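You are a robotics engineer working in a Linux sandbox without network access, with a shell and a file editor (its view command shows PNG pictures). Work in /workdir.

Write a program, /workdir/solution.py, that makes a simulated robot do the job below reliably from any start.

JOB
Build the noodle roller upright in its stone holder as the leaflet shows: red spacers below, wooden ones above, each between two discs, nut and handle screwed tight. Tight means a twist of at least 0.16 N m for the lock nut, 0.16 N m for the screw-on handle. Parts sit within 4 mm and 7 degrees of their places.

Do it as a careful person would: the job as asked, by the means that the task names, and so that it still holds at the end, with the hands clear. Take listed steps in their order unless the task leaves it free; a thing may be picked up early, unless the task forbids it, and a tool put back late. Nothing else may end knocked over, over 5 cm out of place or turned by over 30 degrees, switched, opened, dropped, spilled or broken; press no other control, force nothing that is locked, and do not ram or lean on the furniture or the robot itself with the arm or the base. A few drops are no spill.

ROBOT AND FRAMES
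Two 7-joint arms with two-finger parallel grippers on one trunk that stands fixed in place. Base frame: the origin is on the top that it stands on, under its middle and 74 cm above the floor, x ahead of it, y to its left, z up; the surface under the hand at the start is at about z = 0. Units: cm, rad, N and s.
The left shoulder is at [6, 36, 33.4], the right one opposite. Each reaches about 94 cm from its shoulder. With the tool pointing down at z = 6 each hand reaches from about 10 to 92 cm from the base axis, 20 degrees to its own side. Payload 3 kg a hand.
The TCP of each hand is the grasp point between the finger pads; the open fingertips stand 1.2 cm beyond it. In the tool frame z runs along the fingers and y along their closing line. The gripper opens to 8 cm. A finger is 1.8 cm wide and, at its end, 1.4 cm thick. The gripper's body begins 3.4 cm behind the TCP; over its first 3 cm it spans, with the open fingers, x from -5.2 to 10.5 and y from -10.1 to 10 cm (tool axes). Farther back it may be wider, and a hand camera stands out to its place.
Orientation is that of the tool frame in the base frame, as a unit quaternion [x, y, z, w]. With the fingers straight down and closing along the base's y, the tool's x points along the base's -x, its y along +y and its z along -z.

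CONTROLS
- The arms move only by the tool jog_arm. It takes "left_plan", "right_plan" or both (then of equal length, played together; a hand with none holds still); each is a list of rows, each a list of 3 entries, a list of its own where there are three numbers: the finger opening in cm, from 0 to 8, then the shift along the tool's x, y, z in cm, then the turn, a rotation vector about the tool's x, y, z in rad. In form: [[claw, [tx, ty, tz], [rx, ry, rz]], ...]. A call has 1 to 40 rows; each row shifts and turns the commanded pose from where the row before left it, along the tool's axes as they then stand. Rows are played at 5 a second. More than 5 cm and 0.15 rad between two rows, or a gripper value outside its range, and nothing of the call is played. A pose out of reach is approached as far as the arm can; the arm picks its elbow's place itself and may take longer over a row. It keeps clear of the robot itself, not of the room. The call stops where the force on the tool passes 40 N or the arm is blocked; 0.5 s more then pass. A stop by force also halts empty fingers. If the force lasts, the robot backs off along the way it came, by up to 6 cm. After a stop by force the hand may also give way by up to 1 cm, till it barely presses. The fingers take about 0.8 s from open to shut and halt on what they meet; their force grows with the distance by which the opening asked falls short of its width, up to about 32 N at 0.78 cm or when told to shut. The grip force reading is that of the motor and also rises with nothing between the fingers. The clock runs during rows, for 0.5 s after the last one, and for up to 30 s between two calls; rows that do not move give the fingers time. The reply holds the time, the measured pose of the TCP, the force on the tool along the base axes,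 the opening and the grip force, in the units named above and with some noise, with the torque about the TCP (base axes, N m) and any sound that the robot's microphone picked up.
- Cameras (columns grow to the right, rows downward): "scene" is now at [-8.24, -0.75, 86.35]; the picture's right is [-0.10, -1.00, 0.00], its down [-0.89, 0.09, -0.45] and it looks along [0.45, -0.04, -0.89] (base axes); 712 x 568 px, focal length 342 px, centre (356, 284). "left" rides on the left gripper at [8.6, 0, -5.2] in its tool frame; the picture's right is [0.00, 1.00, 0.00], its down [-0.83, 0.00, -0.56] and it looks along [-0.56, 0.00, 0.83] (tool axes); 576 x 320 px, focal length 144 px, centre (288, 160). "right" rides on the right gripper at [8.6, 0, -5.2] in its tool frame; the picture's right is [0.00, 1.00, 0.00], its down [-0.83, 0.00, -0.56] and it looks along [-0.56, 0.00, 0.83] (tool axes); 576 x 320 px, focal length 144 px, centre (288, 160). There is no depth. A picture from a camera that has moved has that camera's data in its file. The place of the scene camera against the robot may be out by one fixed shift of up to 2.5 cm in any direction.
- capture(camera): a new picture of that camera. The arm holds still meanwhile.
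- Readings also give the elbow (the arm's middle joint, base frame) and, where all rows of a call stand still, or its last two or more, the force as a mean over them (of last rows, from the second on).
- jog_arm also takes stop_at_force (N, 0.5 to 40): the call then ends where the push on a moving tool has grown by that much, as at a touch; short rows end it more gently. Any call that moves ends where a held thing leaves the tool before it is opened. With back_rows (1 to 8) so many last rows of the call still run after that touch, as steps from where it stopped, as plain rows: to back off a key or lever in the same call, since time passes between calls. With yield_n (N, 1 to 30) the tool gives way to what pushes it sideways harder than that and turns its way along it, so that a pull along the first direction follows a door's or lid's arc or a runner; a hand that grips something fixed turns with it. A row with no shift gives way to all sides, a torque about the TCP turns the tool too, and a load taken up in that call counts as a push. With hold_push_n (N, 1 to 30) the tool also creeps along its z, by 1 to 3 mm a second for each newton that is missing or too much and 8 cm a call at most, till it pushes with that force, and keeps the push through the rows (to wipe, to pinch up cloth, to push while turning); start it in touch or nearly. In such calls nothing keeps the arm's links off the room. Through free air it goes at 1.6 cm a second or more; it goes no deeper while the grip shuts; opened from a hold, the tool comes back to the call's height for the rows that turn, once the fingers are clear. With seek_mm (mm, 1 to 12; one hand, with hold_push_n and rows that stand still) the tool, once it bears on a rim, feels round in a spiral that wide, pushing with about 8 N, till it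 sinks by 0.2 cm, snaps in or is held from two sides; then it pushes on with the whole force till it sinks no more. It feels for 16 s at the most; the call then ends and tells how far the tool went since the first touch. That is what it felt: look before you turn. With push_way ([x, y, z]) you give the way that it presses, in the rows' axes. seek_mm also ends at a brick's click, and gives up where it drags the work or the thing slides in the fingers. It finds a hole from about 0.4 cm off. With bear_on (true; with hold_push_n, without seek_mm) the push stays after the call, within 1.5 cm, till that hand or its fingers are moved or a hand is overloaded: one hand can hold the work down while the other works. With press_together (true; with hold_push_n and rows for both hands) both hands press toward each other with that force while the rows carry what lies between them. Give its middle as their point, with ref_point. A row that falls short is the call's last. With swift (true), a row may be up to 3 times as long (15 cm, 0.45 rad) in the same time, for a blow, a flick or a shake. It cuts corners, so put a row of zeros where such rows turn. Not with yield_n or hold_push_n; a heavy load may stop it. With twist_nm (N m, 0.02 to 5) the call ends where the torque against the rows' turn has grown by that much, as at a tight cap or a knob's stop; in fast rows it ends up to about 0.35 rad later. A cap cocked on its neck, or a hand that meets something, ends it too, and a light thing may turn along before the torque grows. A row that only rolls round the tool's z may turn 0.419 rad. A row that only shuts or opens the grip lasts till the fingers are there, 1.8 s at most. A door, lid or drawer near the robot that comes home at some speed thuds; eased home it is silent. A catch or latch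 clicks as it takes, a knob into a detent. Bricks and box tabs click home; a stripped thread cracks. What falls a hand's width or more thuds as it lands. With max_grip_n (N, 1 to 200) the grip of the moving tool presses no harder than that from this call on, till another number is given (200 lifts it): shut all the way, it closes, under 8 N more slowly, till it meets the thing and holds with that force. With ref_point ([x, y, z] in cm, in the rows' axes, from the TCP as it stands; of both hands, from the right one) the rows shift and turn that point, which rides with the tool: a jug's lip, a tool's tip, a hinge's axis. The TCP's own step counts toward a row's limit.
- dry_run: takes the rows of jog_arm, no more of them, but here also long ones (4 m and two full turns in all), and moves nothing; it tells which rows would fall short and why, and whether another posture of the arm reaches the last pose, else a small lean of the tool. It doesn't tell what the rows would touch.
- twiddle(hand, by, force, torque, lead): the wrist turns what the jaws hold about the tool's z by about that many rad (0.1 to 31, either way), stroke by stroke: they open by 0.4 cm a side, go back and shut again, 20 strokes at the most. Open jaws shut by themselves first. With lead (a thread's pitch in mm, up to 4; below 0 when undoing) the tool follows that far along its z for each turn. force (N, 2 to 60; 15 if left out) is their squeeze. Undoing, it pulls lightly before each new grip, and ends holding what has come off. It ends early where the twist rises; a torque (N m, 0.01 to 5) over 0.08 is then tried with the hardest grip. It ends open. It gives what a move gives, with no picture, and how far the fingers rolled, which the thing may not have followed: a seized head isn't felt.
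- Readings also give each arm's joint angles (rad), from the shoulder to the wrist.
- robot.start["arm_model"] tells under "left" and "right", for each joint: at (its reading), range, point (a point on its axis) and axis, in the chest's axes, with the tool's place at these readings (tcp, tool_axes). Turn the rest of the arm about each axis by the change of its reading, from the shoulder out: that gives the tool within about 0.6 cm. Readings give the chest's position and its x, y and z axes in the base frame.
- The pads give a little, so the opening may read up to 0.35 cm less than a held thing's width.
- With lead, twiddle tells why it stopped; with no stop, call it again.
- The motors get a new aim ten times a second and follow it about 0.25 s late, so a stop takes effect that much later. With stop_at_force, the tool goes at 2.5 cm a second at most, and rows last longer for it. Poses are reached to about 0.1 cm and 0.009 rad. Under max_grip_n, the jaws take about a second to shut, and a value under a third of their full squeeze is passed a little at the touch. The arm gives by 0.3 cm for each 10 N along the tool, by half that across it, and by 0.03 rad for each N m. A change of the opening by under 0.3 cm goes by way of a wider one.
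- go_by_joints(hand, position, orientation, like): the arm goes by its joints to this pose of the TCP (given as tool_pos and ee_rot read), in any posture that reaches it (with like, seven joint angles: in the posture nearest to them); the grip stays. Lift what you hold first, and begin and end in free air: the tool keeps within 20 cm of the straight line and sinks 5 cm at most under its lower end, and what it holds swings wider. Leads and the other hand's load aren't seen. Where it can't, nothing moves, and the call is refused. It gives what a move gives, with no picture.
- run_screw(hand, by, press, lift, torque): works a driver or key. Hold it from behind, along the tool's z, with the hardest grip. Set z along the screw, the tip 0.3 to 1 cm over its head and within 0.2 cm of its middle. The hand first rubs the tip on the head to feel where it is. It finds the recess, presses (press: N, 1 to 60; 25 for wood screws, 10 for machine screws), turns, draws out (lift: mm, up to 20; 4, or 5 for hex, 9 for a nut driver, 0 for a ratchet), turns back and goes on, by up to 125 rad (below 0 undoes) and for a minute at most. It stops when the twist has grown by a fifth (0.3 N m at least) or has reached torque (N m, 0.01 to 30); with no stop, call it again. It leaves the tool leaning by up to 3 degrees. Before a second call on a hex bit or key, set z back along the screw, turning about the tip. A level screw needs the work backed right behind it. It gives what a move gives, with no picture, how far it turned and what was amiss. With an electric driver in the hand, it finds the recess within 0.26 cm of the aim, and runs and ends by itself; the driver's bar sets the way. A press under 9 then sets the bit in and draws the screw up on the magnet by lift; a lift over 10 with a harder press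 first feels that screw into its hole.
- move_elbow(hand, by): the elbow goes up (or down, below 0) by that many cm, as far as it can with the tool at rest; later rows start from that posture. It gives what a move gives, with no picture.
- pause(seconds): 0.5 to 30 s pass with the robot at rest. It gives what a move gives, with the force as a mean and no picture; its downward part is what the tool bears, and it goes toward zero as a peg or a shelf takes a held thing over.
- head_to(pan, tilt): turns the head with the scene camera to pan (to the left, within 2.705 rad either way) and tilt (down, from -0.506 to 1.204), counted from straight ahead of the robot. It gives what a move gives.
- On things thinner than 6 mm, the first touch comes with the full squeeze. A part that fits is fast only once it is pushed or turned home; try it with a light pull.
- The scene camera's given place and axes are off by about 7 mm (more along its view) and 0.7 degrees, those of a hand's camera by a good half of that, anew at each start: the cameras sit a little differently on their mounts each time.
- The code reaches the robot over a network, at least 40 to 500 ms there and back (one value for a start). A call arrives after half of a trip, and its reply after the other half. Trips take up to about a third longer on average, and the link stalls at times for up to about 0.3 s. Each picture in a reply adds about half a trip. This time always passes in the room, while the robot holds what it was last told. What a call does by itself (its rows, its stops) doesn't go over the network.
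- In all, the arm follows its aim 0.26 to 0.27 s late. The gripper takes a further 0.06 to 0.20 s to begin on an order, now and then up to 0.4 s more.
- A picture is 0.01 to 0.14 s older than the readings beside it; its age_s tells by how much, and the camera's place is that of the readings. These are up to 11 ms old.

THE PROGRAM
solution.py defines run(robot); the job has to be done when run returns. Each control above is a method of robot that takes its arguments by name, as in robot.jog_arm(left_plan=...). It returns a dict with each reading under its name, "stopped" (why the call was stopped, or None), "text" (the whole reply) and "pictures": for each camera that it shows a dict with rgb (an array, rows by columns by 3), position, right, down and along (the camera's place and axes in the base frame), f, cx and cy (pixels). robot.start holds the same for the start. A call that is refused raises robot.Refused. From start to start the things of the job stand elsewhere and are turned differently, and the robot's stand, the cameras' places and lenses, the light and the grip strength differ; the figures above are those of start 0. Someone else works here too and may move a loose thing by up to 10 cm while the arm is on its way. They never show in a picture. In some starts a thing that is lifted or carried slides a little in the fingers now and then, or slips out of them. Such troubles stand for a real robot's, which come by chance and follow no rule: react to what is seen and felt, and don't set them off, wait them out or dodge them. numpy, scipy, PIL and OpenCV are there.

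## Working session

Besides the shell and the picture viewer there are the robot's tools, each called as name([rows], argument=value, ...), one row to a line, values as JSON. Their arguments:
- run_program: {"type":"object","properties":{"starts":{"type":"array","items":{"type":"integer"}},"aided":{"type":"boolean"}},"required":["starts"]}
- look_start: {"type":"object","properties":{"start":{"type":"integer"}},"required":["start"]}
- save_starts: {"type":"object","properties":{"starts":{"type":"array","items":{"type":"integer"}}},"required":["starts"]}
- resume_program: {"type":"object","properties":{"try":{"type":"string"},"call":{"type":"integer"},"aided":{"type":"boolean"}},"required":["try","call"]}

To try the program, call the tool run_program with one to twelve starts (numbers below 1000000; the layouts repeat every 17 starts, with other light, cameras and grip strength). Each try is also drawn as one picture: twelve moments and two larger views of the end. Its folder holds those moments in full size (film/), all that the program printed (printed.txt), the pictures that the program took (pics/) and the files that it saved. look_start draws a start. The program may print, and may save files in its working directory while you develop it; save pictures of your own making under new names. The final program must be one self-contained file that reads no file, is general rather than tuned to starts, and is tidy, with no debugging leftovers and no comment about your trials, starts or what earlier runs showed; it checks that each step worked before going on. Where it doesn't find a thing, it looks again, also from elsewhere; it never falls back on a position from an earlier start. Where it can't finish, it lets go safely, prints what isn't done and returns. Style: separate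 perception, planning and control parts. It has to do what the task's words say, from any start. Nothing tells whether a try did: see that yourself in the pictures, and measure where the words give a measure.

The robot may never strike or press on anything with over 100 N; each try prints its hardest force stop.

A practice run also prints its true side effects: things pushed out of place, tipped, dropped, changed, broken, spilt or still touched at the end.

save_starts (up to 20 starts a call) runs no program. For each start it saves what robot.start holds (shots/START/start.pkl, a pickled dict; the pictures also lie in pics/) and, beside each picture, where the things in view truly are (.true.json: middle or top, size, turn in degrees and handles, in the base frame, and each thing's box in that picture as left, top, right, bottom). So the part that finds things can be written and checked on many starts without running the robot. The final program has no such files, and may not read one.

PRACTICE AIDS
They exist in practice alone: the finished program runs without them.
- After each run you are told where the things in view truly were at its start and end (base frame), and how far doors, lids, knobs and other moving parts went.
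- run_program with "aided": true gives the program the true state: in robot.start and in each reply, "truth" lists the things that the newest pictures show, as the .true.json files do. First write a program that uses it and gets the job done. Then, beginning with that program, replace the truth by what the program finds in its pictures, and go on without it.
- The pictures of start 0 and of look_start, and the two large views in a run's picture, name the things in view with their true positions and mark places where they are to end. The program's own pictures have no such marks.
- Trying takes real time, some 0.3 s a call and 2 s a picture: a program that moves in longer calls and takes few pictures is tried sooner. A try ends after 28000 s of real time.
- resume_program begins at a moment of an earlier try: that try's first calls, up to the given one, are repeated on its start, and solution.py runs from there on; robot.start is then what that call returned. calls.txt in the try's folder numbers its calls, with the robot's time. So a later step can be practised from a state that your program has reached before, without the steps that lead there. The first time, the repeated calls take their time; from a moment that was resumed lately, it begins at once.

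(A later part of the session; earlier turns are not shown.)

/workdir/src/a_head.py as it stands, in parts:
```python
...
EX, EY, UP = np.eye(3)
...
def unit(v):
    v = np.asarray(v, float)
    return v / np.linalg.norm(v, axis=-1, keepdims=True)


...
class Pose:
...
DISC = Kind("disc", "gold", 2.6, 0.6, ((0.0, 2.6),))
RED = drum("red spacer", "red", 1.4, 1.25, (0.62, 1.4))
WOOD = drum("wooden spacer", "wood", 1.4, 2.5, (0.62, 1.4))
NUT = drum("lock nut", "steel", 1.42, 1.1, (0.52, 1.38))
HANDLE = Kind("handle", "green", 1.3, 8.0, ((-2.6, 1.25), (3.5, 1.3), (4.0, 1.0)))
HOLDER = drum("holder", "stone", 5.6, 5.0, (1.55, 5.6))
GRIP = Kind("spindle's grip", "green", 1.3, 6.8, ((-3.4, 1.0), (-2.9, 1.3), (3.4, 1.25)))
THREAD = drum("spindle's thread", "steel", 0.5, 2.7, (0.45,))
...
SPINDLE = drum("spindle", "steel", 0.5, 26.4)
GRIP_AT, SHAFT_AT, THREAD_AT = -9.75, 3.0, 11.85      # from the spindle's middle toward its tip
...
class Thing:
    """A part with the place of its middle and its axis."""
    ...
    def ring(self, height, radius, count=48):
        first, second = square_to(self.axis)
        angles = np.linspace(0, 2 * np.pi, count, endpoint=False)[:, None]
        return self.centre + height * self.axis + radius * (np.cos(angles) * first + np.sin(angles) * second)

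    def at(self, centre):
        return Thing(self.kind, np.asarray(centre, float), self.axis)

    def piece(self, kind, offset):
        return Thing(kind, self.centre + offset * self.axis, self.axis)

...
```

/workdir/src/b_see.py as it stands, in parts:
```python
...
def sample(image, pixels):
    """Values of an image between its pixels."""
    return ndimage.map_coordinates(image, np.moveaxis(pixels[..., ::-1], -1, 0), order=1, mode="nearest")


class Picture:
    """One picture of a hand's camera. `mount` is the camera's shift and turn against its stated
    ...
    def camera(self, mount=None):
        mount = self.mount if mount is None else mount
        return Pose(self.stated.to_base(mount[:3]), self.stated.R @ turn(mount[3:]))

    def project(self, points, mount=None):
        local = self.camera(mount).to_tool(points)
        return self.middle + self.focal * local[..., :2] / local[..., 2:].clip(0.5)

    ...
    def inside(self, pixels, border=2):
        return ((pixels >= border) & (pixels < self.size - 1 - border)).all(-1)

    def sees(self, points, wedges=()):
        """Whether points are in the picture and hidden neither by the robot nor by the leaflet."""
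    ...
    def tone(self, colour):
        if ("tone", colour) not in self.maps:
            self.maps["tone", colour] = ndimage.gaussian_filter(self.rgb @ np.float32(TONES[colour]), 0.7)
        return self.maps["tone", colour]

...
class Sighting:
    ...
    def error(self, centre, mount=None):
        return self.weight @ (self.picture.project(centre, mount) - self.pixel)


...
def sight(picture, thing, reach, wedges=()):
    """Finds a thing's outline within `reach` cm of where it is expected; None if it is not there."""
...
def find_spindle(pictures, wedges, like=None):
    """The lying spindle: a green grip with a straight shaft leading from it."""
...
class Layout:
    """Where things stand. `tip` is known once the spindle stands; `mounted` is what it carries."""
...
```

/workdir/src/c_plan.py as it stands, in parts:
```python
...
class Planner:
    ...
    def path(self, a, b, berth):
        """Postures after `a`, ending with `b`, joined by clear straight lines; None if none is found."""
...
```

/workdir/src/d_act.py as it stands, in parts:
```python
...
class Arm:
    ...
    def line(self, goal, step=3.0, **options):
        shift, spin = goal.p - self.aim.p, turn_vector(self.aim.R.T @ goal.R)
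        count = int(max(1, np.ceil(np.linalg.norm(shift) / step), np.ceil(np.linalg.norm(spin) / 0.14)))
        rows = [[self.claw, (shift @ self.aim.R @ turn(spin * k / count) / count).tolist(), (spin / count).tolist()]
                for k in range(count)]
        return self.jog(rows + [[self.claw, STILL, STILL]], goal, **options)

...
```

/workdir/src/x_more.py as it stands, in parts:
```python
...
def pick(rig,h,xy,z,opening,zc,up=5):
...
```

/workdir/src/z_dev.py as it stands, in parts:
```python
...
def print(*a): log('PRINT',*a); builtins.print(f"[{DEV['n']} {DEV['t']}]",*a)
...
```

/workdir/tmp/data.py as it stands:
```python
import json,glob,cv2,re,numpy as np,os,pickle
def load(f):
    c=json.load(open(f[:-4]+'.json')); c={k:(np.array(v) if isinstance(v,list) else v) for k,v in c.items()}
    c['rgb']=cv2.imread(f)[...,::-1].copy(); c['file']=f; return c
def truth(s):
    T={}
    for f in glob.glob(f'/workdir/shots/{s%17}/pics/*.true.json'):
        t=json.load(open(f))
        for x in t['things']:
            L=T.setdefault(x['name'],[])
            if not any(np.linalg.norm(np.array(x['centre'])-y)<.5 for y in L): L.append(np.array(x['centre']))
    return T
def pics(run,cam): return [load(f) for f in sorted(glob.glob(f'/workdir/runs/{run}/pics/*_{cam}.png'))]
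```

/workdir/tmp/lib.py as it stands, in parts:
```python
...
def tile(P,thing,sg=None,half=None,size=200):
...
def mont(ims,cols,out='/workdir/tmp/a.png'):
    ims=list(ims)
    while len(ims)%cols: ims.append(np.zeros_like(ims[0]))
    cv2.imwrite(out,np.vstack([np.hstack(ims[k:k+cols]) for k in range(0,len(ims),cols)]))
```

run_program(starts=[1,2,4,7,10,13], aided=true)

```text
start 1: the program ran to its end; ended at 249 s after 156 calls; force stops 0; side effects: none; picture: runs/017_start1/film.png
truly, at the start (base frame, cm): roller spindle middle [22.9, 20.6, 1.0], turned 173.0 degrees; fluted disc middle [23.6, -19.6, 2.2], turned -85.0 degrees; short spacer middle [20.8, 3.1, 0.6], turned -64.0 degrees; fluted disc middle [24.3, -27.8, 2.2], turned -85.0 degrees; short spacer middle [31.6, 20.9, 0.6], turned -83.0 degrees; fluted disc middle [25.0, -36.0, 2.2], turned -85.0 degrees; short spacer middle [34.7, 15.2, 0.6], turned -95.0 degrees; fluted disc middle [25.7, -44.1, 2.2], turned -85.0 degrees; long spacer middle [29.2, 16.1, 1.3], turned 167.0 degrees; fluted disc middle [31.9, -23.0, 2.2], turned -85.0 degrees; long spacer middle [38.0, 9.8, 1.3], turned -108.0 degrees; fluted disc middle [32.6, -31.2, 2.2], turned -85.0 degrees; long spacer middle [37.6, 22.1, 1.3], turned -77.0 degrees; fluted disc middle [33.3, -39.4, 2.2], turned -85.0 degrees; lock nut middle [37.0, 28.4, 0.6], turned -62.0 degrees; screw-on handle middle [48.0, 31.1, 4.0], turned -92.0 degrees
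truly, at the end (base frame, cm): roller spindle middle [36.5, -3.5, 14.2], turned -101.0 degrees; fluted disc middle [23.6, -19.6, 2.2], turned -85.0 degrees; short spacer middle [36.5, -3.5, 10.2], turned -21.0 degrees; fluted disc middle [24.3, -27.8, 2.2], turned -85.0 degrees; short spacer middle [31.6, 20.9, 0.6], turned -83.0 degrees; fluted disc middle [25.0, -36.0, 2.2], turned -85.0 degrees; short spacer middle [34.7, 15.2, 0.6], turned -95.0 degrees; fluted disc middle [25.7, -44.1, 2.2], turned -85.0 degrees; long spacer middle [29.2, 16.1, 1.3], turned 167.0 degrees; fluted disc middle [31.9, -23.0, 2.2], turned -85.0 degrees; long spacer middle [38.0, 9.8, 1.3], turned -108.0 degrees; fluted disc middle [36.4, -3.5, 11.2], turned -175.0 degrees; long spacer middle [37.6, 22.1, 1.3], turned -77.0 degrees; fluted disc middle [36.5, -3.5, 9.3], turned -180.0 degrees; lock nut middle [37.0, 28.4, 0.6], turned -62.0 degrees; screw-on handle middle [48.0, 31.1, 4.0], turned -92.0 degrees
[156 249.0] Traceback (most recent call last):
  File "solution.py", line 1597, in run
    try: _run(Proxy(robot))
         ~~~~^^^^^^^^^^^^^^
  File "solution.py", line 1525, in run
    if not job.attempt(name, step):
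           ~~~~~~~~~~~^^^^^^^^^^^^
  File "solution.py", line 1591, in attempt
    if STOP_AFTER and STOP_AFTER in name: raise SystemError('stop')
                                          ^^^^^^^^^^^^^^^^^^^^^^^^^
SystemError: stop

[156 249.0] real 304

start 2: the program ran to its end; ended at 410 s after 215 calls; force stops 0; side effects: none; picture: runs/017_start2/film.png
truly, at the start (base frame, cm): roller spindle middle [14.7, 0.4, 1.0], turned 154.0 degrees; fluted disc middle [29.5, -29.3, 2.2], turned -98.0 degrees; short spacer middle [36.6, -7.3, 0.6], turned -112.0 degrees; fluted disc middle [28.4, -37.4, 2.2], turned -98.0 degrees; short spacer middle [29.5, 3.3, 0.6], turned -99.0 degrees; fluted disc middle [27.3, -45.5, 2.2], turned -98.0 degrees; short spacer middle [34.6, 1.4, 0.6], turned -88.0 degrees; fluted disc middle [26.2, -53.7, 2.2], turned -98.0 degrees; long spacer middle [22.9, -9.8, 1.3], turned -75.0 degrees; fluted disc middle [36.9, -34.4, 2.2], turned -98.0 degrees; long spacer middle [45.9, -4.7, 1.3], turned 142.0 degrees; fluted disc middle [35.8, -42.6, 2.2], turned -98.0 degrees; long spacer middle [45.6, 4.5, 1.3], turned -59.0 degrees; fluted disc middle [34.7, -50.7, 2.2], turned -98.0 degrees; lock nut middle [23.3, 14.2, 0.6], turned -97.0 degrees; screw-on handle middle [51.5, 15.8, 4.0], turned 49.0 degrees
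truly, at the end (base frame, cm): roller spindle middle [14.7, 0.4, 1.0], turned 154.0 degrees; fluted disc middle [29.5, -29.3, 2.2], turned -98.0 degrees; short spacer middle [36.6, -7.3, 0.6], turned -112.0 degrees; fluted disc middle [28.4, -37.4, 2.2], turned -98.0 degrees; short spacer middle [29.5, 3.3, 0.6], turned -99.0 degrees; fluted disc middle [27.3, -45.5, 2.2], turned -98.0 degrees; short spacer middle [34.6, 1.4, 0.6], turned -88.0 degrees; fluted disc middle [26.2, -53.7, 2.2], turned -98.0 degrees; long spacer middle [22.9, -9.8, 1.3], turned -75.0 degrees; fluted disc middle [36.9, -34.4, 2.2], turned -98.0 degrees; long spacer middle [45.9, -4.7, 1.3], turned 142.0 degrees; fluted disc middle [35.8, -42.6, 2.2], turned -98.0 degrees; long spacer middle [45.6, 4.5, 1.3], turned -59.0 degrees; fluted disc middle [34.7, -50.7, 2.2], turned -98.0 degrees; lock nut middle [23.3, 14.2, 0.6], turned -97.0 degrees; screw-on handle middle [51.5, 15.8, 4.0], turned 49.0 degrees
[40 84.5] Setback in standing the spindle in the holder: no spindle is within reach
[84 165.0] Setback in standing the spindle in the holder: no spindle is within reach
[127 247.0] Setback in standing the spindle in the holder: no spindle is within reach
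[170 327.2] Setback in standing the spindle in the holder: no spindle is within reach
[213 406.2] Setback in standing the spindle in the holder: no spindle is within reach
[215 409.6] Not done: standing the spindle in the holder; part 1 of the stack (disc); part 2 of the stack (red spacer); part 3 of the stack (disc); part 4 of the stack (red spacer); part 5 of the stack (disc); part 6 of the stack (red spacer); part 7 of the stack (disc); part 8 of the stack (wooden spacer); part 9 of the stack (disc); part 10 of the stack (wooden spacer); part 11 of the stack (disc); part 12 of the stack (wooden spacer); part 13 of the stack (disc); screwing the lock nut tight; screwing the handle tight; the last check
[215 409.6] real 592

start 4: the program ran to its end; ended at 371 s after 154 calls; force stops 0; side effects: none; picture: runs/017_start4/film.png
truly, at the start (base frame, cm): roller spindle middle [14.6, 6.0, 1.0], turned -167.0 degrees; fluted disc middle [25.5, -26.1, 2.2], turned -69.0 degrees; short spacer middle [31.3, 3.5, 0.6], turned -91.0 degrees; fluted disc middle [28.6, -33.7, 2.2], turned -69.0 degrees; short spacer middle [30.6, 14.6, 0.6], turned -114.0 degrees; fluted disc middle [31.6, -41.4, 2.2], turned -69.0 degrees; short spacer middle [44.6, 13.0, 0.6], turned -145.0 degrees; fluted disc middle [34.6, -49.0, 2.2], turned -69.0 degrees; long spacer middle [26.5, 1.3, 1.3], turned -94.0 degrees; fluted disc middle [34.5, -27.0, 2.2], turned -69.0 degrees; long spacer middle [39.8, 4.3, 1.3], turned -9.0 degrees; fluted disc middle [37.5, -34.6, 2.2], turned -69.0 degrees; long spacer middle [38.1, 17.2, 1.3], turned -67.0 degrees; fluted disc middle [40.5, -42.3, 2.2], turned -69.0 degrees; lock nut middle [35.9, 24.3, 0.6], turned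 -113.0 degrees; screw-on handle middle [46.1, 23.9, 4.0], turned -120.0 degrees
truly, at the end (base frame, cm): roller spindle middle [14.6, 6.0, 1.0], turned -167.0 degrees; fluted disc middle [25.5, -26.1, 2.2], turned -69.0 degrees; short spacer middle [31.3, 3.5, 0.6], turned -91.0 degrees; fluted disc middle [28.6, -33.7, 2.2], turned -69.0 degrees; short spacer middle [30.6, 14.6, 0.6], turned -114.0 degrees; fluted disc middle [31.6, -41.4, 2.2], turned -69.0 degrees; short spacer middle [44.6, 13.0, 0.6], turned -145.0 degrees; fluted disc middle [34.6, -49.0, 2.2], turned -69.0 degrees; long spacer middle [26.5, 1.3, 1.3], turned -94.0 degrees; fluted disc middle [34.5, -27.0, 2.2], turned -69.0 degrees; long spacer middle [39.8, 4.3, 1.3], turned -9.0 degrees; fluted disc middle [37.5, -34.6, 2.2], turned -69.0 degrees; long spacer middle [38.1, 17.2, 1.3], turned -67.0 degrees; fluted disc middle [40.5, -42.3, 2.2], turned -69.0 degrees; lock nut middle [35.9, 24.3, 0.6], turned -113.0 degrees; screw-on handle middle [46.1, 23.9, 4.0], turned -120.0 degrees
[32 77.7] Setback in standing the spindle in the holder: no spindle is within reach
[61 146.8] Setback in standing the spindle in the holder: no spindle is within reach
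[90 218.1] Setback in standing the spindle in the holder: no spindle is within reach
[121 290.8] Setback in standing the spindle in the holder: no spindle is within reach
[152 367.8] Setback in standing the spindle in the holder: no spindle is within reach
[154 371.0] Not done: standing the spindle in the holder; part 1 of the stack (disc); part 2 of the stack (red spacer); part 3 of the stack (disc); part 4 of the stack (red spacer); part 5 of the stack (disc); part 6 of the stack (red spacer); part 7 of the stack (disc); part 8 of the stack (wooden spacer); part 9 of the stack (disc); part 10 of the stack (wooden spacer); part 11 of the stack (disc); part 12 of the stack (wooden spacer); part 13 of the stack (disc); screwing the lock nut tight; screwing the handle tight; the last check
[154 371.0] real 483

start 7: the program ran to its end; ended at 427 s after 218 calls; force stops 0; side effects: none; picture: runs/017_start7/film.png
truly, at the start (base frame, cm): roller spindle middle [12.4, 4.1, 1.0], turned 161.0 degrees; fluted disc middle [28.5, -32.3, 2.2], turned -111.0 degrees; short spacer middle [38.4, -9.1, 0.6], turned -81.0 degrees; fluted disc middle [25.5, -39.9, 2.2], turned -111.0 degrees; short spacer middle [38.6, 10.8, 0.6], turned -86.0 degrees; fluted disc middle [22.6, -47.6, 2.2], turned -111.0 degrees; short spacer middle [30.7, 5.5, 0.6], turned 76.0 degrees; long spacer middle [23.9, -0.6, 1.3], turned -107.0 degrees; fluted disc middle [34.5, -38.9, 2.2], turned -111.0 degrees; long spacer middle [42.0, -4.3, 1.3], turned -81.0 degrees; fluted disc middle [31.6, -46.6, 2.2], turned -111.0 degrees; long spacer middle [35.9, 1.2, 1.3], turned -91.0 degrees; fluted disc middle [28.6, -54.3, 2.2], turned -111.0 degrees; lock nut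 middle [30.0, 17.5, 0.6], turned -93.0 degrees; screw-on handle middle [42.7, 16.0, 4.0], turned -59.0 degrees; stone holder middle [36.5, -18.5, 2.5], turned -90.0 degrees
truly, at the end (base frame, cm): roller spindle middle [12.4, 4.1, 1.0], turned 161.0 degrees; fluted disc middle [28.5, -32.3, 2.2], turned -111.0 degrees; short spacer middle [38.4, -9.1, 0.6], turned -81.0 degrees; fluted disc middle [25.5, -39.9, 2.2], turned -111.0 degrees; short spacer middle [38.6, 10.8, 0.6], turned -86.0 degrees; fluted disc middle [22.6, -47.6, 2.2], turned -111.0 degrees; short spacer middle [30.7, 5.5, 0.6], turned 76.0 degrees; fluted disc middle [19.7, -55.2, 2.2], turned -111.0 degrees; long spacer middle [23.9, -0.6, 1.3], turned -107.0 degrees; fluted disc middle [34.5, -38.9, 2.2], turned -111.0 degrees; long spacer middle [42.0, -4.3, 1.3], turned -81.0 degrees; fluted disc middle [31.6, -46.6, 2.2], turned -111.0 degrees; long spacer middle [35.9, 1.2, 1.3], turned -91.0 degrees; fluted disc middle [28.6, -54.3, 2.2], turned -111.0 degrees; lock nut middle [30.0, 17.5, 0.6], turned -93.0 degrees; screw-on handle middle [42.7, 16.0, 4.0], turned -59.0 degrees
[45 88.7] Setback in standing the spindle in the holder: no spindle is within reach
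[88 171.6] Setback in standing the spindle in the holder: no spindle is within reach
[131 258.1] Setback in standing the spindle in the holder: no spindle is within reach
[175 342.8] Setback in standing the spindle in the holder: no spindle is within reach
[216 423.9] Setback in standing the spindle in the holder: no spindle is within reach
[218 427.4] Not done: standing the spindle in the holder; part 1 of the stack (disc); part 2 of the stack (red spacer); part 3 of the stack (disc); part 4 of the stack (red spacer); part 5 of the stack (disc); part 6 of the stack (red spacer); part 7 of the stack (disc); part 8 of the stack (wooden spacer); part 9 of the stack (disc); part 10 of the stack (wooden spacer); part 11 of the stack (disc); part 12 of the stack (wooden spacer); part 13 of the stack (disc); screwing the lock nut tight; screwing the handle tight; the last check
[218 427.4] real 595

start 10: the program ran to its end; ended at 322 s after 184 calls; force stops 0; side effects: none; picture: runs/017_start10/film.png
truly, at the start (base frame, cm): roller spindle middle [14.7, 8.7, 1.0], turned 161.0 degrees; fluted disc middle [31.7, -23.7, 2.2], turned -90.0 degrees; short spacer middle [27.3, 0.9, 0.6], turned 136.0 degrees; fluted disc middle [31.7, -31.9, 2.2], turned -90.0 degrees; short spacer middle [29.1, 16.9, 0.6], turned -62.0 degrees; fluted disc middle [31.8, -40.1, 2.2], turned -90.0 degrees; short spacer middle [40.5, 10.8, 0.6], turned -74.0 degrees; fluted disc middle [31.8, -48.3, 2.2], turned -90.0 degrees; long spacer middle [26.6, 11.0, 1.3], turned -72.0 degrees; fluted disc middle [39.7, -27.7, 2.2], turned -90.0 degrees; long spacer middle [40.6, 3.9, 1.3], turned -110.0 degrees; fluted disc middle [39.8, -35.9, 2.2], turned -90.0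 degrees; long spacer middle [46.8, 7.1, 1.3], turned -71.0 degrees; fluted disc middle [39.8, -44.1, 2.2], turned -90.0 degrees; lock nut middle [27.9, 22.4, 0.6], turned -99.0 degrees; screw-on handle middle [46.1, 16.0, 4.0], turned -105.0 degrees
truly, at the end (base frame, cm): roller spindle middle [36.5, -8.5, 14.2], turned -102.0 degrees; fluted disc middle [31.7, -23.7, 2.2], turned -90.0 degrees; short spacer middle [36.4, -8.5, 10.2], turned 136.0 degrees; fluted disc middle [31.7, -31.9, 2.2], turned -90.0 degrees; short spacer middle [29.1, 16.9, 0.6], turned -62.0 degrees; fluted disc middle [31.8, -40.1, 2.2], turned -90.0 degrees; short spacer middle [40.5, 10.8, 0.6], turned -74.0 degrees; fluted disc middle [31.8, -48.3, 2.2], turned -90.0 degrees; long spacer middle [22.7, 4.6, 1.3], turned -78.0 degrees; fluted disc middle [36.4, -8.6, 11.2], turned -69.0 degrees; long spacer middle [40.6, 3.9, 1.3], turned -110.0 degrees; fluted disc middle [39.8, -35.9, 2.2], turned -90.0 degrees; long spacer middle [46.8, 7.1, 1.3], turned -71.0 degrees; fluted disc middle [36.4, -8.5, 9.3], turned -56.0 degrees; lock nut middle [27.9, 22.4, 0.6], turned -99.0 degrees; screw-on handle middle [46.1, 16.0, 4.0], turned -105.0 degrees
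[108 192.3] Setback in part 2 of the stack (red spacer): the red spacer or a part beside it is no longer where it was
[184 322.3] Traceback (most recent call last):
  File "solution.py", line 1597, in run
    try: _run(Proxy(robot))
         ~~~~^^^^^^^^^^^^^^
  File "solution.py", line 1525, in run
    if not job.attempt(name, step):
           ~~~~~~~~~~~^^^^^^^^^^^^
  File "solution.py", line 1591, in attempt
    if STOP_AFTER and STOP_AFTER in name: raise SystemError('stop')
                                          ^^^^^^^^^^^^^^^^^^^^^^^^^
SystemError: stop

[184 322.3] real 371

start 13: the program ran to its end; ended at 437 s after 240 calls; force stops 0; side effects: none; picture: runs/017_start13/film.png
truly, at the start (base frame, cm): roller spindle middle [16.2, 6.6, 1.0], turned -170.0 degrees; fluted disc middle [30.6, -35.2, 2.2], turned -82.0 degrees; short spacer middle [21.1, -15.7, 0.6], turned -136.0 degrees; fluted disc middle [31.7, -43.3, 2.2], turned -82.0 degrees; short spacer middle [33.4, -4.5, 0.6], turned 54.0 degrees; fluted disc middle [32.9, -51.5, 2.2], turned -82.0 degrees; short spacer middle [45.4, 1.1, 0.6], turned -66.0 degrees; fluted disc middle [34.0, -59.6, 2.2], turned -82.0 degrees; long spacer middle [27.1, -11.5, 1.3], turned -113.0 degrees; fluted disc middle [39.1, -38.1, 2.2], turned -82.0 degrees; long spacer middle [43.0, -6.7, 1.3], turned -105.0 degrees; fluted disc middle [40.2, -46.3, 2.2], turned -82.0 degrees; long spacer middle [52.5, 3.3, 1.3], turned -97.0 degrees; fluted disc middle [41.4, -54.4, 2.2], turned -82.0 degrees; lock nut middle [27.3, 12.5, 0.6], turned -114.0 degrees; screw-on handle middle [44.8, 7.2, 4.0], turned -94.0 degrees
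truly, at the end (base frame, cm): roller spindle middle [36.5, -18.5, 14.2], turned -117.0 degrees; fluted disc middle [30.6, -35.2, 2.2], turned -82.0 degrees; short spacer middle [36.5, -18.4, 10.2], turned -105.0 degrees; fluted disc middle [31.7, -43.3, 2.2], turned -82.0 degrees; short spacer middle [41.1, -0.2, 0.6], turned 51.0 degrees; fluted disc middle [32.9, -51.5, 2.2], turned -82.0 degrees; short spacer middle [45.4, 1.1, 0.6], turned -66.0 degrees; fluted disc middle [36.4, -18.5, 11.2], turned -20.0 degrees; long spacer middle [27.1, -11.5, 1.3], turned -113.0 degrees; fluted disc middle [39.1, -38.1, 2.2], turned -82.0 degrees; long spacer middle [43.0, -6.7, 1.3], turned -105.0 degrees; fluted disc middle [40.2, -46.3, 2.2], turned -82.0 degrees; long spacer middle [52.5, 3.3, 1.3], turned -97.0 degrees; fluted disc middle [36.5, -18.5, 9.3], turned -23.0 degrees; lock nut middle [27.3, 12.5, 0.6], turned -114.0 degrees; screw-on handle middle [44.8, 7.2, 4.0], turned -94.0 degrees
[93 187.1] Setback in part 2 of the stack (red spacer): the red spacer is not in the fingers
[135 270.3] Setback in part 2 of the stack (red spacer): the left arm finds no way to the spindle's tip
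[240 436.8] Traceback (most recent call last):
  File "solution.py", line 1597, in run
    try: _run(Proxy(robot))
         ~~~~^^^^^^^^^^^^^^
  File "solution.py", line 1525, in run
    if not job.attempt(name, step):
           ~~~~~~~~~~~^^^^^^^^^^^^
  File "solution.py", line 1591, in attempt
    if STOP_AFTER and STOP_AFTER in name: raise SystemError('stop')
                                          ^^^^^^^^^^^^^^^^^^^^^^^^^
SystemError: stop

[240 436.8] real 533
```

```bash
cd /workdir; ls runs/017_start1 | tr '\n' ' '; for s in 1 10 13; do echo "== $s"; grep -h "TIP\|HELD\|NEAR\|SPINDLE\|ONTOP\|PRINT S\|DISTURB\|stopped" runs/017_start$s/log.txt | cut -c1-215 | sed 's/stopped in row/STOP/; s/the force on the tool changed.*//; s/{.stop_at_force.: //' ; done; echo; grep -h "TRAVEL\|REFUSED\|spindle \[" runs/017_start2/log.txt | sed -n 14,26p | cut -c1-220
```

```text
calls.txt film film.png log.txt looks.pkl pics printed.txt solution.py == 1
[50 86.7] NEAR spindle [22.81 20.91  0.86] [ 0.09 -1.   -0.04] moved [0.1 0.2 0. ] true[22.9, 20.6, 1.0] tilt 93 err[-0.09  0.31 -0.14]
[64 111.7] SPINDLE in hand spindle [-1.57  0.    0.51] [ 1.   -0.    0.06] true[36.4, -3.4, 22.5] tilt 0 err[ 0.01 -0.18  0.08] holder [36.35 -3.47  2.5 ]  
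[67 117.2]   l jog 14 6.0} [36.34, -2.84, 15.77] F [2.2, -0.4, 1.5] Tz 0.01 w 0.95 q7 -0.18 ["STOP 13 (left hand): 
[77 137.4] TIP [36.5  -3.54 27.4 ] moved [ 0.15 -0.1   0.  ] ([36.5, -3.5, 14.2], 0, -101.0)
[81 143.2] NEAR disc [ 33.19 -39.41   2.2 ]  moved [ 0.01 -0.02  0.  ] true[33.3, -39.4, 2.2] tilt 0 err[-0.11 -0.01  0.  ]
[92 159.1] TIP [36.47 -3.37 27.4 ] moved [-0.03  0.17  0.  ] ([36.5, -3.5, 14.2], 0, -101.0)
[92 159.1] HELD disc [-0.03  0.    0.49] [ 0.  0. -1.] -> [-0.11 -0.01 -0.  ] true[36.5, -3.6, 30.9] tilt 0 err[-0.09 -0.04 -0.04]
[99 169.3] ONTOP disc True
[116 187.1] NEAR red spacer [20.76  3.08  0.62]  moved [ 0.06 -0.07  0.  ] true[20.8, 3.1, 0.6] tilt 0 err[-0.04 -0.02  0.03]
[124 199.2] TIP [36.58 -3.4  27.4 ] moved [ 0.11 -0.04  0.  ] ([36.5, -3.5, 14.2], 0, -101.0)
[124 199.2] HELD red spacer [-0.01  0.    0.72] [-0.  0. -1.] -> [-0.09  0.09  0.  ] true[36.5, -3.3, 31.3] tilt 0 err[-0.04 -0.2  -0.05]
[129 208.1] ONTOP red spacer True
[138 221.1] NEAR disc [ 32.5  -31.23   2.2 ]  moved [-0.    0.01  0.  ] true[32.6, -31.2, 2.2] tilt 0 err[-0.1  -0.03  0.  ]
[148 236.6] TIP [36.55 -3.59 27.4 ] moved [-0.03 -0.18  0.  ] ([36.5, -3.5, 14.2], 0, -101.0)
[148 236.6] HELD disc [-0.02  0.    0.5 ] [-0.  0. -1.] -> [ 0.05 -0.   -0.  ] true[36.6, -3.4, 30.8] tilt 0 err[0.01 0.   0.05]
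[155 246.8] ONTOP disc True
== 10
[50 95.4] NEAR spindle [14.95  9.95  0.86] [-0.13 -0.99 -0.04] moved [0.3  1.22 0.  ] true[14.7, 8.7, 1.0] tilt 93 err[ 0.25  1.25 -0.14]
[68 129.0] SPINDLE in hand spindle [-0.68 -0.01  0.54] [0.98 0.01 0.22] true[36.6, -8.2, 23.4] tilt 0 err[-0.01 -0.28  0.05] holder [36.64 -8.33  2.5 ]  
[73 136.5]   l jog 14 6.0} [36.67, -7.78, 14.8] F [-0.6, -1.6, -1.2] Tz 0.01 w 0.92 q7 0.047 ["STOP 13 (left hand): 
[83 155.9] TIP [36.58 -8.42 27.4 ] moved [-0.08  0.04  0.  ] ([36.5, -8.5, 14.2], 0, -102.0)
[88 161.7] NEAR disc [ 39.91 -44.14   2.2 ]  moved [-0.02 -0.17  0.  ] true[39.8, -44.1, 2.2] tilt 0 err[ 0.11 -0.04  0.  ]
[96 174.1] TIP [36.79 -8.43 27.4 ] moved [ 0.2  -0.02  0.  ] ([36.5, -8.5, 14.2], 0, -102.0)
[96 174.1] HELD disc [0.03 0.   0.46] [ 0.  0. -1.] -> [ 0.17 -0.01  0.  ] true[36.5, -8.4, 30.9] tilt 0 err[0.21 0.02 0.03]
[101 182.3] ONTOP disc True
[108 192.3] NEAR red spacer [27.36  1.    0.62]  moved [-0.01  0.08  0.  ] true[27.3, 0.9, 0.6] tilt 0 err[0.06 0.1  0.03]
[108 192.3] DISTURBED
[108 192.3] PRINT Setback in part 2 of the stack (red spacer): the red spacer or a part beside it is no longer where it was
[144 260.8] NEAR red spacer [27.31  0.98  0.62]  moved [-0.04  0.02  0.  ] true[27.3, 0.9, 0.6] tilt 0 err[0.01 0.08 0.03]
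[152 275.6] TIP [36.52 -8.63 27.4 ] moved [-0.27 -0.19  0.  ] ([36.5, -8.5, 14.2], 0, -102.0)
[152 275.6] HELD red spacer [-0.02  0.    0.77] [ 0.  0. -1.] -> [ 0.08 -0.02  0.  ] true[36.7, -8.5, 31.3] tilt 0 err[ 0.08 -0.01 -0.  ]
[158 285.3] ONTOP red spacer True
[167 295.6] NEAR disc [ 39.87 -27.65   2.2 ]  moved [0.04 0.   0.  ] true[39.7, -27.7, 2.2] tilt 0 err[0.17 0.05 0.  ]
[175 308.6] TIP [36.78 -8.41 27.4 ] moved [0.27 0.21 0.  ] ([36.5, -8.5, 14.2], 0, -102.0)
[175 308.6] HELD disc [0.04 0.   0.48] [ 0.  0. -1.] -> [ 0.18 -0.01  0.  ] true[36.4, -8.6, 30.9] tilt 0 err[ 0.23  0.04 -0.01]
[182 318.8] ONTOP disc True
== 13
[35 84.1] NEAR spindle [15.8   8.23  0.86] [ 0.36 -0.93 -0.04] moved [-0.2  1.2  0. ] true[16.2, 6.6, 1.0] tilt 93 err[-0.4   1.63 -0.14]
[49 111.6] SPINDLE in hand spindle [-0.26 -0.01  0.65] [ 1.    0.02 -0.08] true[36.7, -18.2, 23.9] tilt 1 err[-0.15 -0.27 -0.01] holder [ 36.6  -18.43   2.5 ]  
[54 119.5]   l jog 14 6.0} [36.84, -18.15, 14.52] F [0.4, 0.9, 0.3] Tz 0.01 w 0.92 q7 0.326 ["STOP 13 (left hand): 
[62 139.0] TIP [ 36.59 -18.4   27.4 ] moved [-0.09  0.36  0.  ] ([36.5, -18.5, 14.2], 0, -117.0)
[67 144.0] NEAR disc [ 41.47 -54.41   2.2 ]  moved [-0.03  0.02  0.  ] true[41.4, -54.4, 2.2] tilt 0 err[ 0.07 -0.01  0.  ]
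[75 158.8] TIP [ 36.78 -18.36  27.4 ] moved [0.19 0.05 0.  ] ([36.5, -18.5, 14.2], 0, -117.0)
[75 158.8] HELD disc [-0.07  0.    0.43] [-0.  0. -1.] -> [-0.09  0.01  0.  ] true[36.5, -18.5, 30.9] tilt 0 err[-0.01  0.05 -0.02]
[82 169.9] ONTOP disc True
[89 179.0] NEAR red spacer [33.47 -4.51  0.62]  moved [ 0.01 -0.    0.  ] true[33.4, -4.5, 0.6] tilt 0 err[ 0.07 -0.01  0.03]
[93 187.1] PRINT Setback in part 2 of the stack (red spacer): the red spacer is not in the fingers
[131 261.8] NEAR red spacer [ 21.13 -15.65   0.62]  moved [-0.03 -0.01  0.  ] true[21.1, -15.7, 0.6] tilt 0 err[0.03 0.05 0.03]
[135 270.3] PRINT Setback in part 2 of the stack (red spacer): the left arm finds no way to the spindle's tip
[137 275.9]   l jog 17 5.0} [21.18, -15.66, 1.37] F [0.4, 0.1, 0.8] Tz 0.04 w 2.65 q7 1.546 ["STOP 17 (left hand): 
[192 365.2] NEAR red spacer [ 21.19 -15.59   0.62]  moved [-0.01  0.05  0.  ] true[21.1, -15.6, 0.6] tilt 0 err[0.09 0.01 0.03]
[200 378.2] TIP [ 36.64 -18.27  27.4 ] moved [-0.14  0.08  0.  ] ([36.5, -18.5, 14.2], 0, -117.0)
[200 378.2] HELD red spacer [-0.01  0.    0.73] [ 0.  0. -1.] -> [0.03 0.05 0.  ] true[36.7, -18.4, 31.2] tilt 0 err[0.03 0.02 0.01]
[207 389.3] ONTOP red spacer True
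[213 397.0] NEAR disc [ 34.09 -59.6    2.2 ]  moved [-0.04  0.02  0.  ] true[34.0, -59.6, 2.2] tilt 0 err[0.09 0.   0.  ]
[221 410.9] TIP [ 36.79 -18.43  27.4 ] moved [ 0.15 -0.16  0.  ] ([36.5, -18.5, 14.2], 0, -117.0)
[221 410.9] HELD disc [-0.08  0.    0.51] [ 0.  0. -1.] -> [0.12 0.   0.  ] true[36.6, -18.3, 30.9] tilt 0 err[0.12 0.03 0.05]
[224 414.9]   r jog 7 4.0} [36.88, -18.41, 28.1] F [-0.2, -1.2, -1.2] Tz -0.01 w 5.02 q7 -1.831 ["STOP 4 (right hand): 
[227 417.1] TIP [ 36.84 -18.48  27.4 ] moved [ 0.04 -0.05  0.  ] ([36.5, -18.5, 14.2], 0, -117.0)
[227 417.1] HELD disc [0.04 0.   0.51] [ 0. -0. -1.] -> [0.41 0.   0.  ] true[36.6, -18.5, 30.8] tilt 17 err[ 0.6   0.04 -0.05]
[231 422.1]   r jog 7 4.0} [36.33, -18.37, 28.31] F [0.8, 0.2, -0.1] Tz 0.04 w 5.01 q7 -1.826 ["STOP 3 (right hand): 
[238 432.7] ONTOP disc True

[31 54.2] REFUSED go_by_joints right [ 38.02 -38.92  13.47] it found no way there; nothing moved
[33 58.7] TRAVEL right 0.3s of 60 cost 0.6 q [-0.92 -0.38  1.01  2.93  0.69  0.52 -2.13]
[35 60.8] TRAVEL right 0.0s of 9 cost 0.0 q [-0.91 -0.65  0.58  2.59  0.38  1.14 -2.34]
[36 60.8]        spindle [14.55  0.39  0.86] [-0.22 -0.97 -0.04] true[14.7, 0.4, 1.0] tilt 93 err[-0.15 -0.01 -0.14]
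[36 60.8]        spindle [14.73  0.33  0.86] [-0.21 -0.98 -0.04] true[14.7, 0.4, 1.0] tilt 93 err[ 0.03 -0.07 -0.14]
[38 82.8] TRAVEL left 0.0s of 0 cost None q [-0.05 -0.59  0.05  2.64  0.03  1.09 -1.95]
[38 82.8] TRAVEL left 0.0s of 9 cost 0.0 q [-0.05 -0.59  0.05  2.64  0.03  1.09 -1.95]
[40 84.5] TRAVEL right 0.0s of 0 cost None q [-0.91 -0.65  0.58  2.59  0.38  1.14 -2.34]
[40 84.5] TRAVEL right 0.0s of 9 cost 0.0 q [-0.91 -0.65  0.58  2.59  0.38  1.14 -2.34]
[42 87.9] TRAVEL left 0.1s of 9 cost 0.0 q [-0.05 -0.59  0.05  2.64  0.03  1.09 -1.95]
[42 87.9] TRAVEL right 0.1s of 9 cost 0.0 q [-0.91 -0.65  0.58  2.59  0.38  1.14 -2.34]
[44 87.9]        spindle [14.52 -0.03  0.86] [-0.23 -0.97 -0.04] true[14.7, 0.4, 1.0] tilt 93 err[-0.18 -0.43 -0.14]
[45 93.5] TRAVEL left 0.2s of 57 cost 0.0 q [ 0.4   0.05  0.39  2.33 -0.03  0.77 -2.33]
```

```bash
cd /workdir; sed -n '/^\[133 /,/^\[136 /p' runs/017_start13/log.txt | cut -c1-200; sed -n '/^\[92 /,/^\[94 /p' runs/017_start13/log.txt | cut -c1-260
cat >> tmp/lib.py <<'E'
KINDS={k.name:k for k in (DISC,RED,WOOD,NUT,HANDLE,SPINDLE,HOLDER)}
def looks(run,pick=lambda l:True):
    L=pickle.load(open(f'/workdir/runs/{run}/looks.pkl','rb')); last={l['side']:l['mount'] for l in L}
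    fs=sorted(f for f in glob.glob(f'/workdir/runs/{run}/pics/*.png') if not os.path.basename(f).startswith('000')); out=[]
    fs.sort(key=lambda f:int(os.path.basename(f).split('_')[0]))
    for l,f in zip(L,fs):
        l['pose']=Pose(*l['pose']); l['held']=l['held'] and Thing(KINDS[l['held'][0]],*l['held'][1:])
        if not pick(l): continue
        assert l['side'] in f,(f,l['side'])
        c=load(f); P=Picture(c,last[l['side']],l['balls']); P.file=f; P.raw=c['rgb']; P.l=l; P.run=run; out.append(P)
    return out
def true(P,name): return [x for x in P.l['truth'] if x['name']==name]
E
cat > tmp/p7.py <<'E'
from lib import *
ims=[]
for s in (1,10,13):
    Ps=looks(f'017_start{s}',lambda l:l['tip'] is not None and np.hypot(*(l['pose'].p-l['tip'])[:2])<4)
    for P in Ps[1:7:1]:
        t=Thing(THREAD,np.r_[P.l['tip'][:2],27.4-1.35]); sg=sight(P,t,.5); ims.append(tile(P,t,sg,half=26,size=190))
mont(ims,6)
E
python3 tmp/p7.py
```

```text
[133 267.3]   l jog 17 {'stop_at_force': 6.0} [21.15, -15.66, 1.36] F [0.4, -0.1, 0.3] Tz 0.01 w 4.81 q7 1.548 
[134 268.6]   l jog 2  [21.15, -15.66, 1.36] F [-0.3, -0.8, -0.7] Tz -0.01 w 2.65 q7 1.548 
[135 270.3]   l jog 5  [21.23, -15.6, 8.13] F [-0.3, 0.7, 0.1] Tz 0.0 w 2.65 q7 1.487 
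[135 270.3] TRAVEL left 0.1s of 24 cost None q [ 0.14  0.91  1.13  2.17 -1.15  0.9   1.49]
[135 270.3] PRINT Setback in part 2 of the stack (red spacer): the left arm finds no way to the spindle's tip
[136 271.7]   r jog 3  [41.95, -45.99, 32.99] F [-0.3, -0.4, 0.1] Tz -0.03 w 6.81 q7 -2.768 
[92 185.6]   l jog 2  [33.37, -4.5, 1.39] F [-0.3, -0.5, -0.5] Tz 0.0 w 4.83 q7 -2.248 
[93 187.1]   l jog 2  [33.37, -4.5, 1.49] F [0.1, -0.1, 0.1] Tz 0.0 w 0.0 q7 -2.25 
[93 187.1] PRINT Setback in part 2 of the stack (red spacer): the red spacer is not in the fingers
[94 189.0]   l jog 3  [33.37, -4.5, 1.48] F [0.5, -0.1, -0.5] Tz 0.01 w 4.81 q7 -2.248 
```

View /workdir/tmp/a.png

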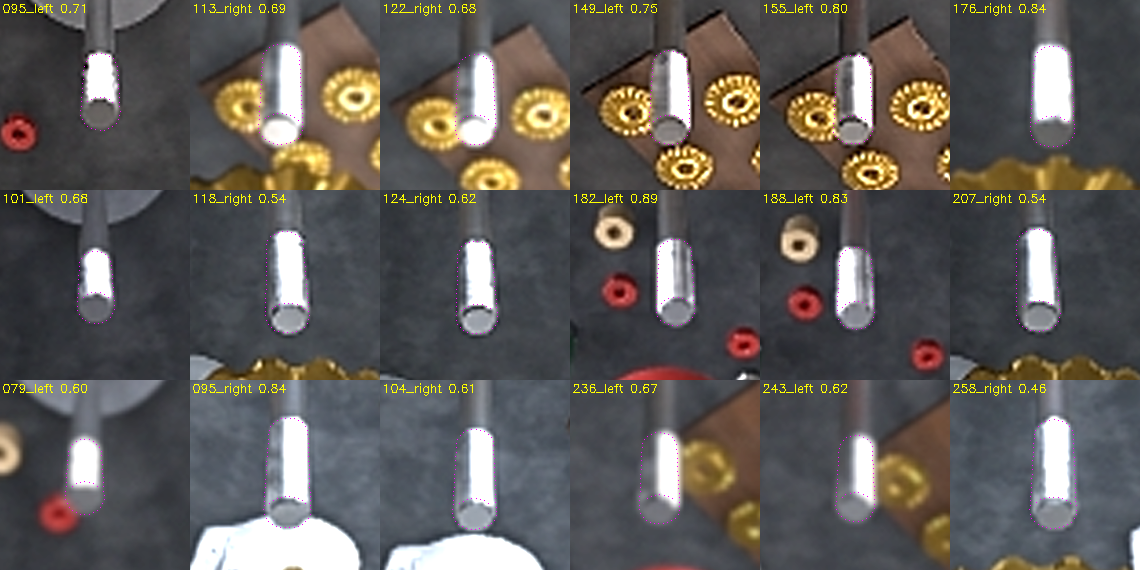

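```bash
cd /workdir; cat > tmp/p8.py <<'E'
from lib import *
for s in (1,10,13):
    Ps=looks(f'017_start{s}',lambda l:l['tip'] is not None and np.hypot(*(l['pose'].p-l['tip'])[:2])<4)[:8]
    t=Thing(THREAD,np.r_[Ps[0].l['tip'][:2],27.4-1.35]); S=[sight(P,t,.5) for P in Ps]
    r=least_squares(lambda x:[(g.picture.project(t.centre+np.r_[x,0])-g.pixel)[0] for g in S],[0,0]); c=t.centre+np.r_[r.x,0]
    r3=least_squares(lambda x:np.concatenate([g.error(t.centre+x) for g in S]),[0,0,0])
    print(s,'lateral',c,r.fun,'3d',t.centre+r3.x,r3.fun.std().round(2))
    for P in Ps[:6]:
        v=unit((P.camera().p-c)*(1,1,0)); w=np.cross(UP,v); z=np.arange(24,29.5,.02); g=P.tone('steel')
        pr=np.mean([sample(g,P.project(np.r_[c[:2],0]+.5*(v*np.cos(a)+w*np.sin(a))+z[:,None]*UP)) for a in(-.4,0,.4)],0); d=np.gradient(pr)*5
        pk=[i for i in range(1,len(z)-1) if abs(d[i])>2.5 and abs(d[i])>=abs(d[i-1]) and abs(d[i])>abs(d[i+1])]
        sl=(P.camera().p[2]-27.4)/np.linalg.norm((P.camera().p-c)[:2])
        print('    ',P.l['side'],'slope %.2f'%sl,' '.join(f'{z[i]:.2f}({d[i]:.0f})' for i in pk))
# grip profile, lying spindle
rows=[]
for s in (1,2,4,7,10,13):
    Ps=looks(f'017_start{s}',lambda l:l['side']=='left' and l['n']<24)
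    L=Layout(); L.leaflet=(np.array([UP]),np.array([-1.]))
    sp=find_spindle(Ps,[]); tc=truth(s)['roller spindle'][0]; sp=sp.at(sp.centre+((tc-sp.centre)@sp.axis)*sp.axis)
    for P in Ps:
        g=sp.piece(GRIP,GRIP_AT)
        if not P.sees(np.array([sp.foot,sp.centre-4*sp.axis])).all() or np.linalg.norm(P.stated.p-g.centre)>34: continue
        v=unit(P.camera().p-g.centre); a=np.arange(-15.5,-3,.03); px=P.project(sp.centre+a[:,None]*sp.axis); m=sample(P.tone('green'),px); on=a[m>.5*np.median(m[(a>-12)&(a<-8)])]
        cot=(v@sp.axis)/np.sqrt(1-(v@sp.axis)**2)
        rows.append((cot,on.min(),on.max()))
print(np.array(sorted(rows)).T)
E
python3 tmp/p8.py
cat > tmp/p9.py <<'E'
from lib import *
ims=[]
def box(P,lo,hi,im,col):
    C=np.array([[x,y,z] for x in(lo[0],hi[0]) for y in(lo[1],hi[1]) for z in(lo[2],hi[2])]); p=(P.project(C)+.5)*2
    for i in range(8):
        for j in (1,2,4):
            if not i&j: cv2.line(im,tuple(p[i].astype(int).tolist()),tuple(p[i|j].astype(int).tolist()),col,1)
for s,k in((2,1),(7,2),(4,0),(13,3)):
    Ps=[P for P in looks(f'017_start{s}',lambda l:l['n']<40) if P.inside(P.project(np.array([[6,0,10.],[3,0,0]])),25).all()]
    Ps.sort(key=lambda P:np.linalg.norm(P.stated.p-(5,0,10))); P=Ps[min(k%2,len(Ps)-1)]
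    im=cv2.resize(np.clip(P.raw[...,::-1]*1.6,0,255).astype('u1'),None,fx=2,fy=2,interpolation=cv2.INTER_CUBIC)
    box(P,(-4,-2.8,8),(6.1,2.8,12),im,(255,0,255))
    for z in (0,3):
        for p in (P.project(Thing(HOLDER,np.array([0,0,z*1.])).ring(0,5.5))+.5)*2: cv2.circle(im,tuple(p.astype(int).tolist()),1,(0,255,255))
    c=((P.project(np.array([2,0,7.]))+.5)*2).astype(int); im=np.pad(im,((150,150),(150,150),(0,0)))[c[1]:c[1]+300,c[0]:c[0]+300]; ims.append(im); print(P.stated.p)
mont(ims,4)
E
python3 tmp/p9.py
```

```text
1 lateral [36.43 -3.54 26.05] [-0.44 -0.43  0.61  0.53 -0.63  0.02  0.24 -0.1 ] 3d [36.43 -3.53 25.86] 1.55
     left slope 1.80 24.76(9) 25.38(-5) 25.52(-5) 26.16(-4) 26.60(4) 26.72(4) 26.82(4) 26.98(9) 27.08(9) 27.30(-9) 27.38(-3) 27.44(7) 27.56(12) 27.76(5) 28.74(-25) 28.90(-13)
     left slope 1.87 24.52(31) 24.62(18) 24.80(12) 24.90(3) 27.04(-8) 27.38(-41) 27.46(-36) 27.58(-25) 27.66(-10) 27.78(-4) 28.86(-7)
     right slope 1.08 24.44(23) 24.60(21) 24.76(7) 26.04(-3) 27.10(-6) 27.26(-19) 27.52(22) 27.62(14) 27.74(4) 28.18(-31) 28.30(-32) 28.54(4) 28.70(-18) 28.92(-3) 29.06(10) 29.14(10)
     right slope 1.19 24.48(18) 24.68(17) 24.86(9) 25.08(4) 25.24(5) 25.42(3) 26.10(-3) 26.28(-3) 26.58(4) 27.16(-7) 27.34(-12) 27.44(8) 27.62(14) 28.40(-47) 28.52(-29) 28.64(-5) 28.88(23) 28.98(23) 29.14(5) 29.26(-4) 29.38(-10)
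     left slope 1.08 24.10(4) 24.38(21) 24.56(17) 24.74(5) 24.92(5) 24.98(6) 25.10(5) 25.62(-3) 27.26(-27) 27.38(-10) 27.50(8) 27.64(4) 27.78(3) 28.14(-14) 28.24(-21) 28.38(13) 28.50(17) 28.66(10) 28.82(5) 28.92(3) 29.10(-9) 29.20(-17) 29.36(-9)
     left slope 1.13 24.56(32) 24.74(9) 25.66(-3) 26.00(3) 27.22(-17) 27.32(-30) 27.40(-27) 27.50(8) 27.60(14) 27.68(8) 28.34(-34) 28.70(22) 28.80(10) 28.92(-3) 29.00(10) 29.12(-4) 29.26(6)
10 lateral [36.53 -8.45 26.05] [-0.23 -0.14  0.15 -0.03 -0.13 -0.09  0.34 -0.35] 3d [36.54 -8.44 25.74] 1.02
     left slope 1.89 24.44(7) 24.56(6) 24.64(6) 24.74(4) 24.92(3) 25.46(3) 25.74(-3) 25.98(-4) 27.16(4) 27.38(-6) 27.52(4) 27.68(5) 27.82(3) 28.78(-11) 28.94(-12)
     left slope 1.83 24.30(24) 24.50(20) 24.60(13) 24.78(9) 26.86(-4) 27.32(-32) 27.46(-26) 27.54(-12) 27.66(-6) 28.80(-8)
     right slope 1.00 24.32(43) 24.50(24) 24.66(3) 25.88(-3) 26.96(-6) 27.22(-48) 27.34(-10) 27.46(9) 28.02(-29) 28.12(-29) 28.78(5) 28.92(8) 29.04(11) 29.20(-4)
     right slope 1.10 24.36(38) 24.54(12) 25.90(-3) 26.06(-3) 26.68(-3) 27.14(-56) 27.28(-14) 27.40(16) 27.54(6) 27.88(-4) 28.04(-23) 28.18(-30) 28.30(-6)
     left slope 1.19 24.42(24) 24.62(13) 25.02(-5) 25.40(5) 25.48(4) 25.60(3) 27.08(-6) 27.30(-23) 27.42(-14) 27.56(-6) 28.26(-20) 28.38(-15)
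     left slope 1.24 24.46(24) 24.68(15) 24.90(5) 26.28(3) 26.44(3) 26.50(3) 27.36(-22) 27.46(-16) 27.62(-5) 28.36(-22) 28.50(-10)
13 lateral [ 36.55 -18.45  26.05] [-0.09 -0.07 -0.33 -0.07  0.19  0.17  0.24 -0.01] 3d [ 36.55 -18.46  25.76] 0.69
     left slope 1.98 24.50(4) 24.56(4) 24.74(4) 25.82(3) 27.30(-4) 27.50(-6) 27.66(-5) 27.76(-4) 27.86(-3) 28.80(-6) 28.98(-6) 29.14(-4)
     left slope 1.85 24.28(14) 24.34(13) 24.52(13) 24.78(7) 27.40(-21) 27.60(-18) 27.80(-7) 28.72(-5) 28.88(-6) 29.04(-4) 29.30(-3)
     right slope 0.95 24.32(33) 24.48(17) 25.66(-3) 26.78(3) 26.94(3) 27.10(-14) 27.22(-47) 27.34(-25) 27.48(8) 27.64(-3) 27.70(-4) 28.04(57) 28.14(42) 29.02(-51) 29.14(-47)
     right slope 1.04 24.34(32) 24.52(15) 27.30(-34) 27.42(-16) 27.56(4) 27.66(3) 27.96(-4) 28.12(-17) 28.32(74) 28.44(44)
     left slope 1.12 24.40(16) 24.58(12) 24.78(5) 27.04(-6) 27.34(-16) 27.48(-10) 27.62(-5) 28.26(-9) 28.38(-7) 28.50(-3)
     left slope 1.22 24.40(13) 24.54(13) 24.74(8) 27.02(-3) 27.38(-14) 27.52(-9) 28.36(-12) 28.50(-7)
[[ -0.19  -0.17   0.16   0.51   0.51   0.61   0.86]
 [-13.34 -13.28 -13.52 -13.97 -14.   -13.97 -14.54]
 [ -5.9   -5.84  -6.41  -6.92  -6.95  -6.92  -7.37]]
[ 46.72 -38.51  27.54]
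[47.34  2.02 27.23]
[35.12 20.47 19.21]
[48.99 -1.36 27.29]
```

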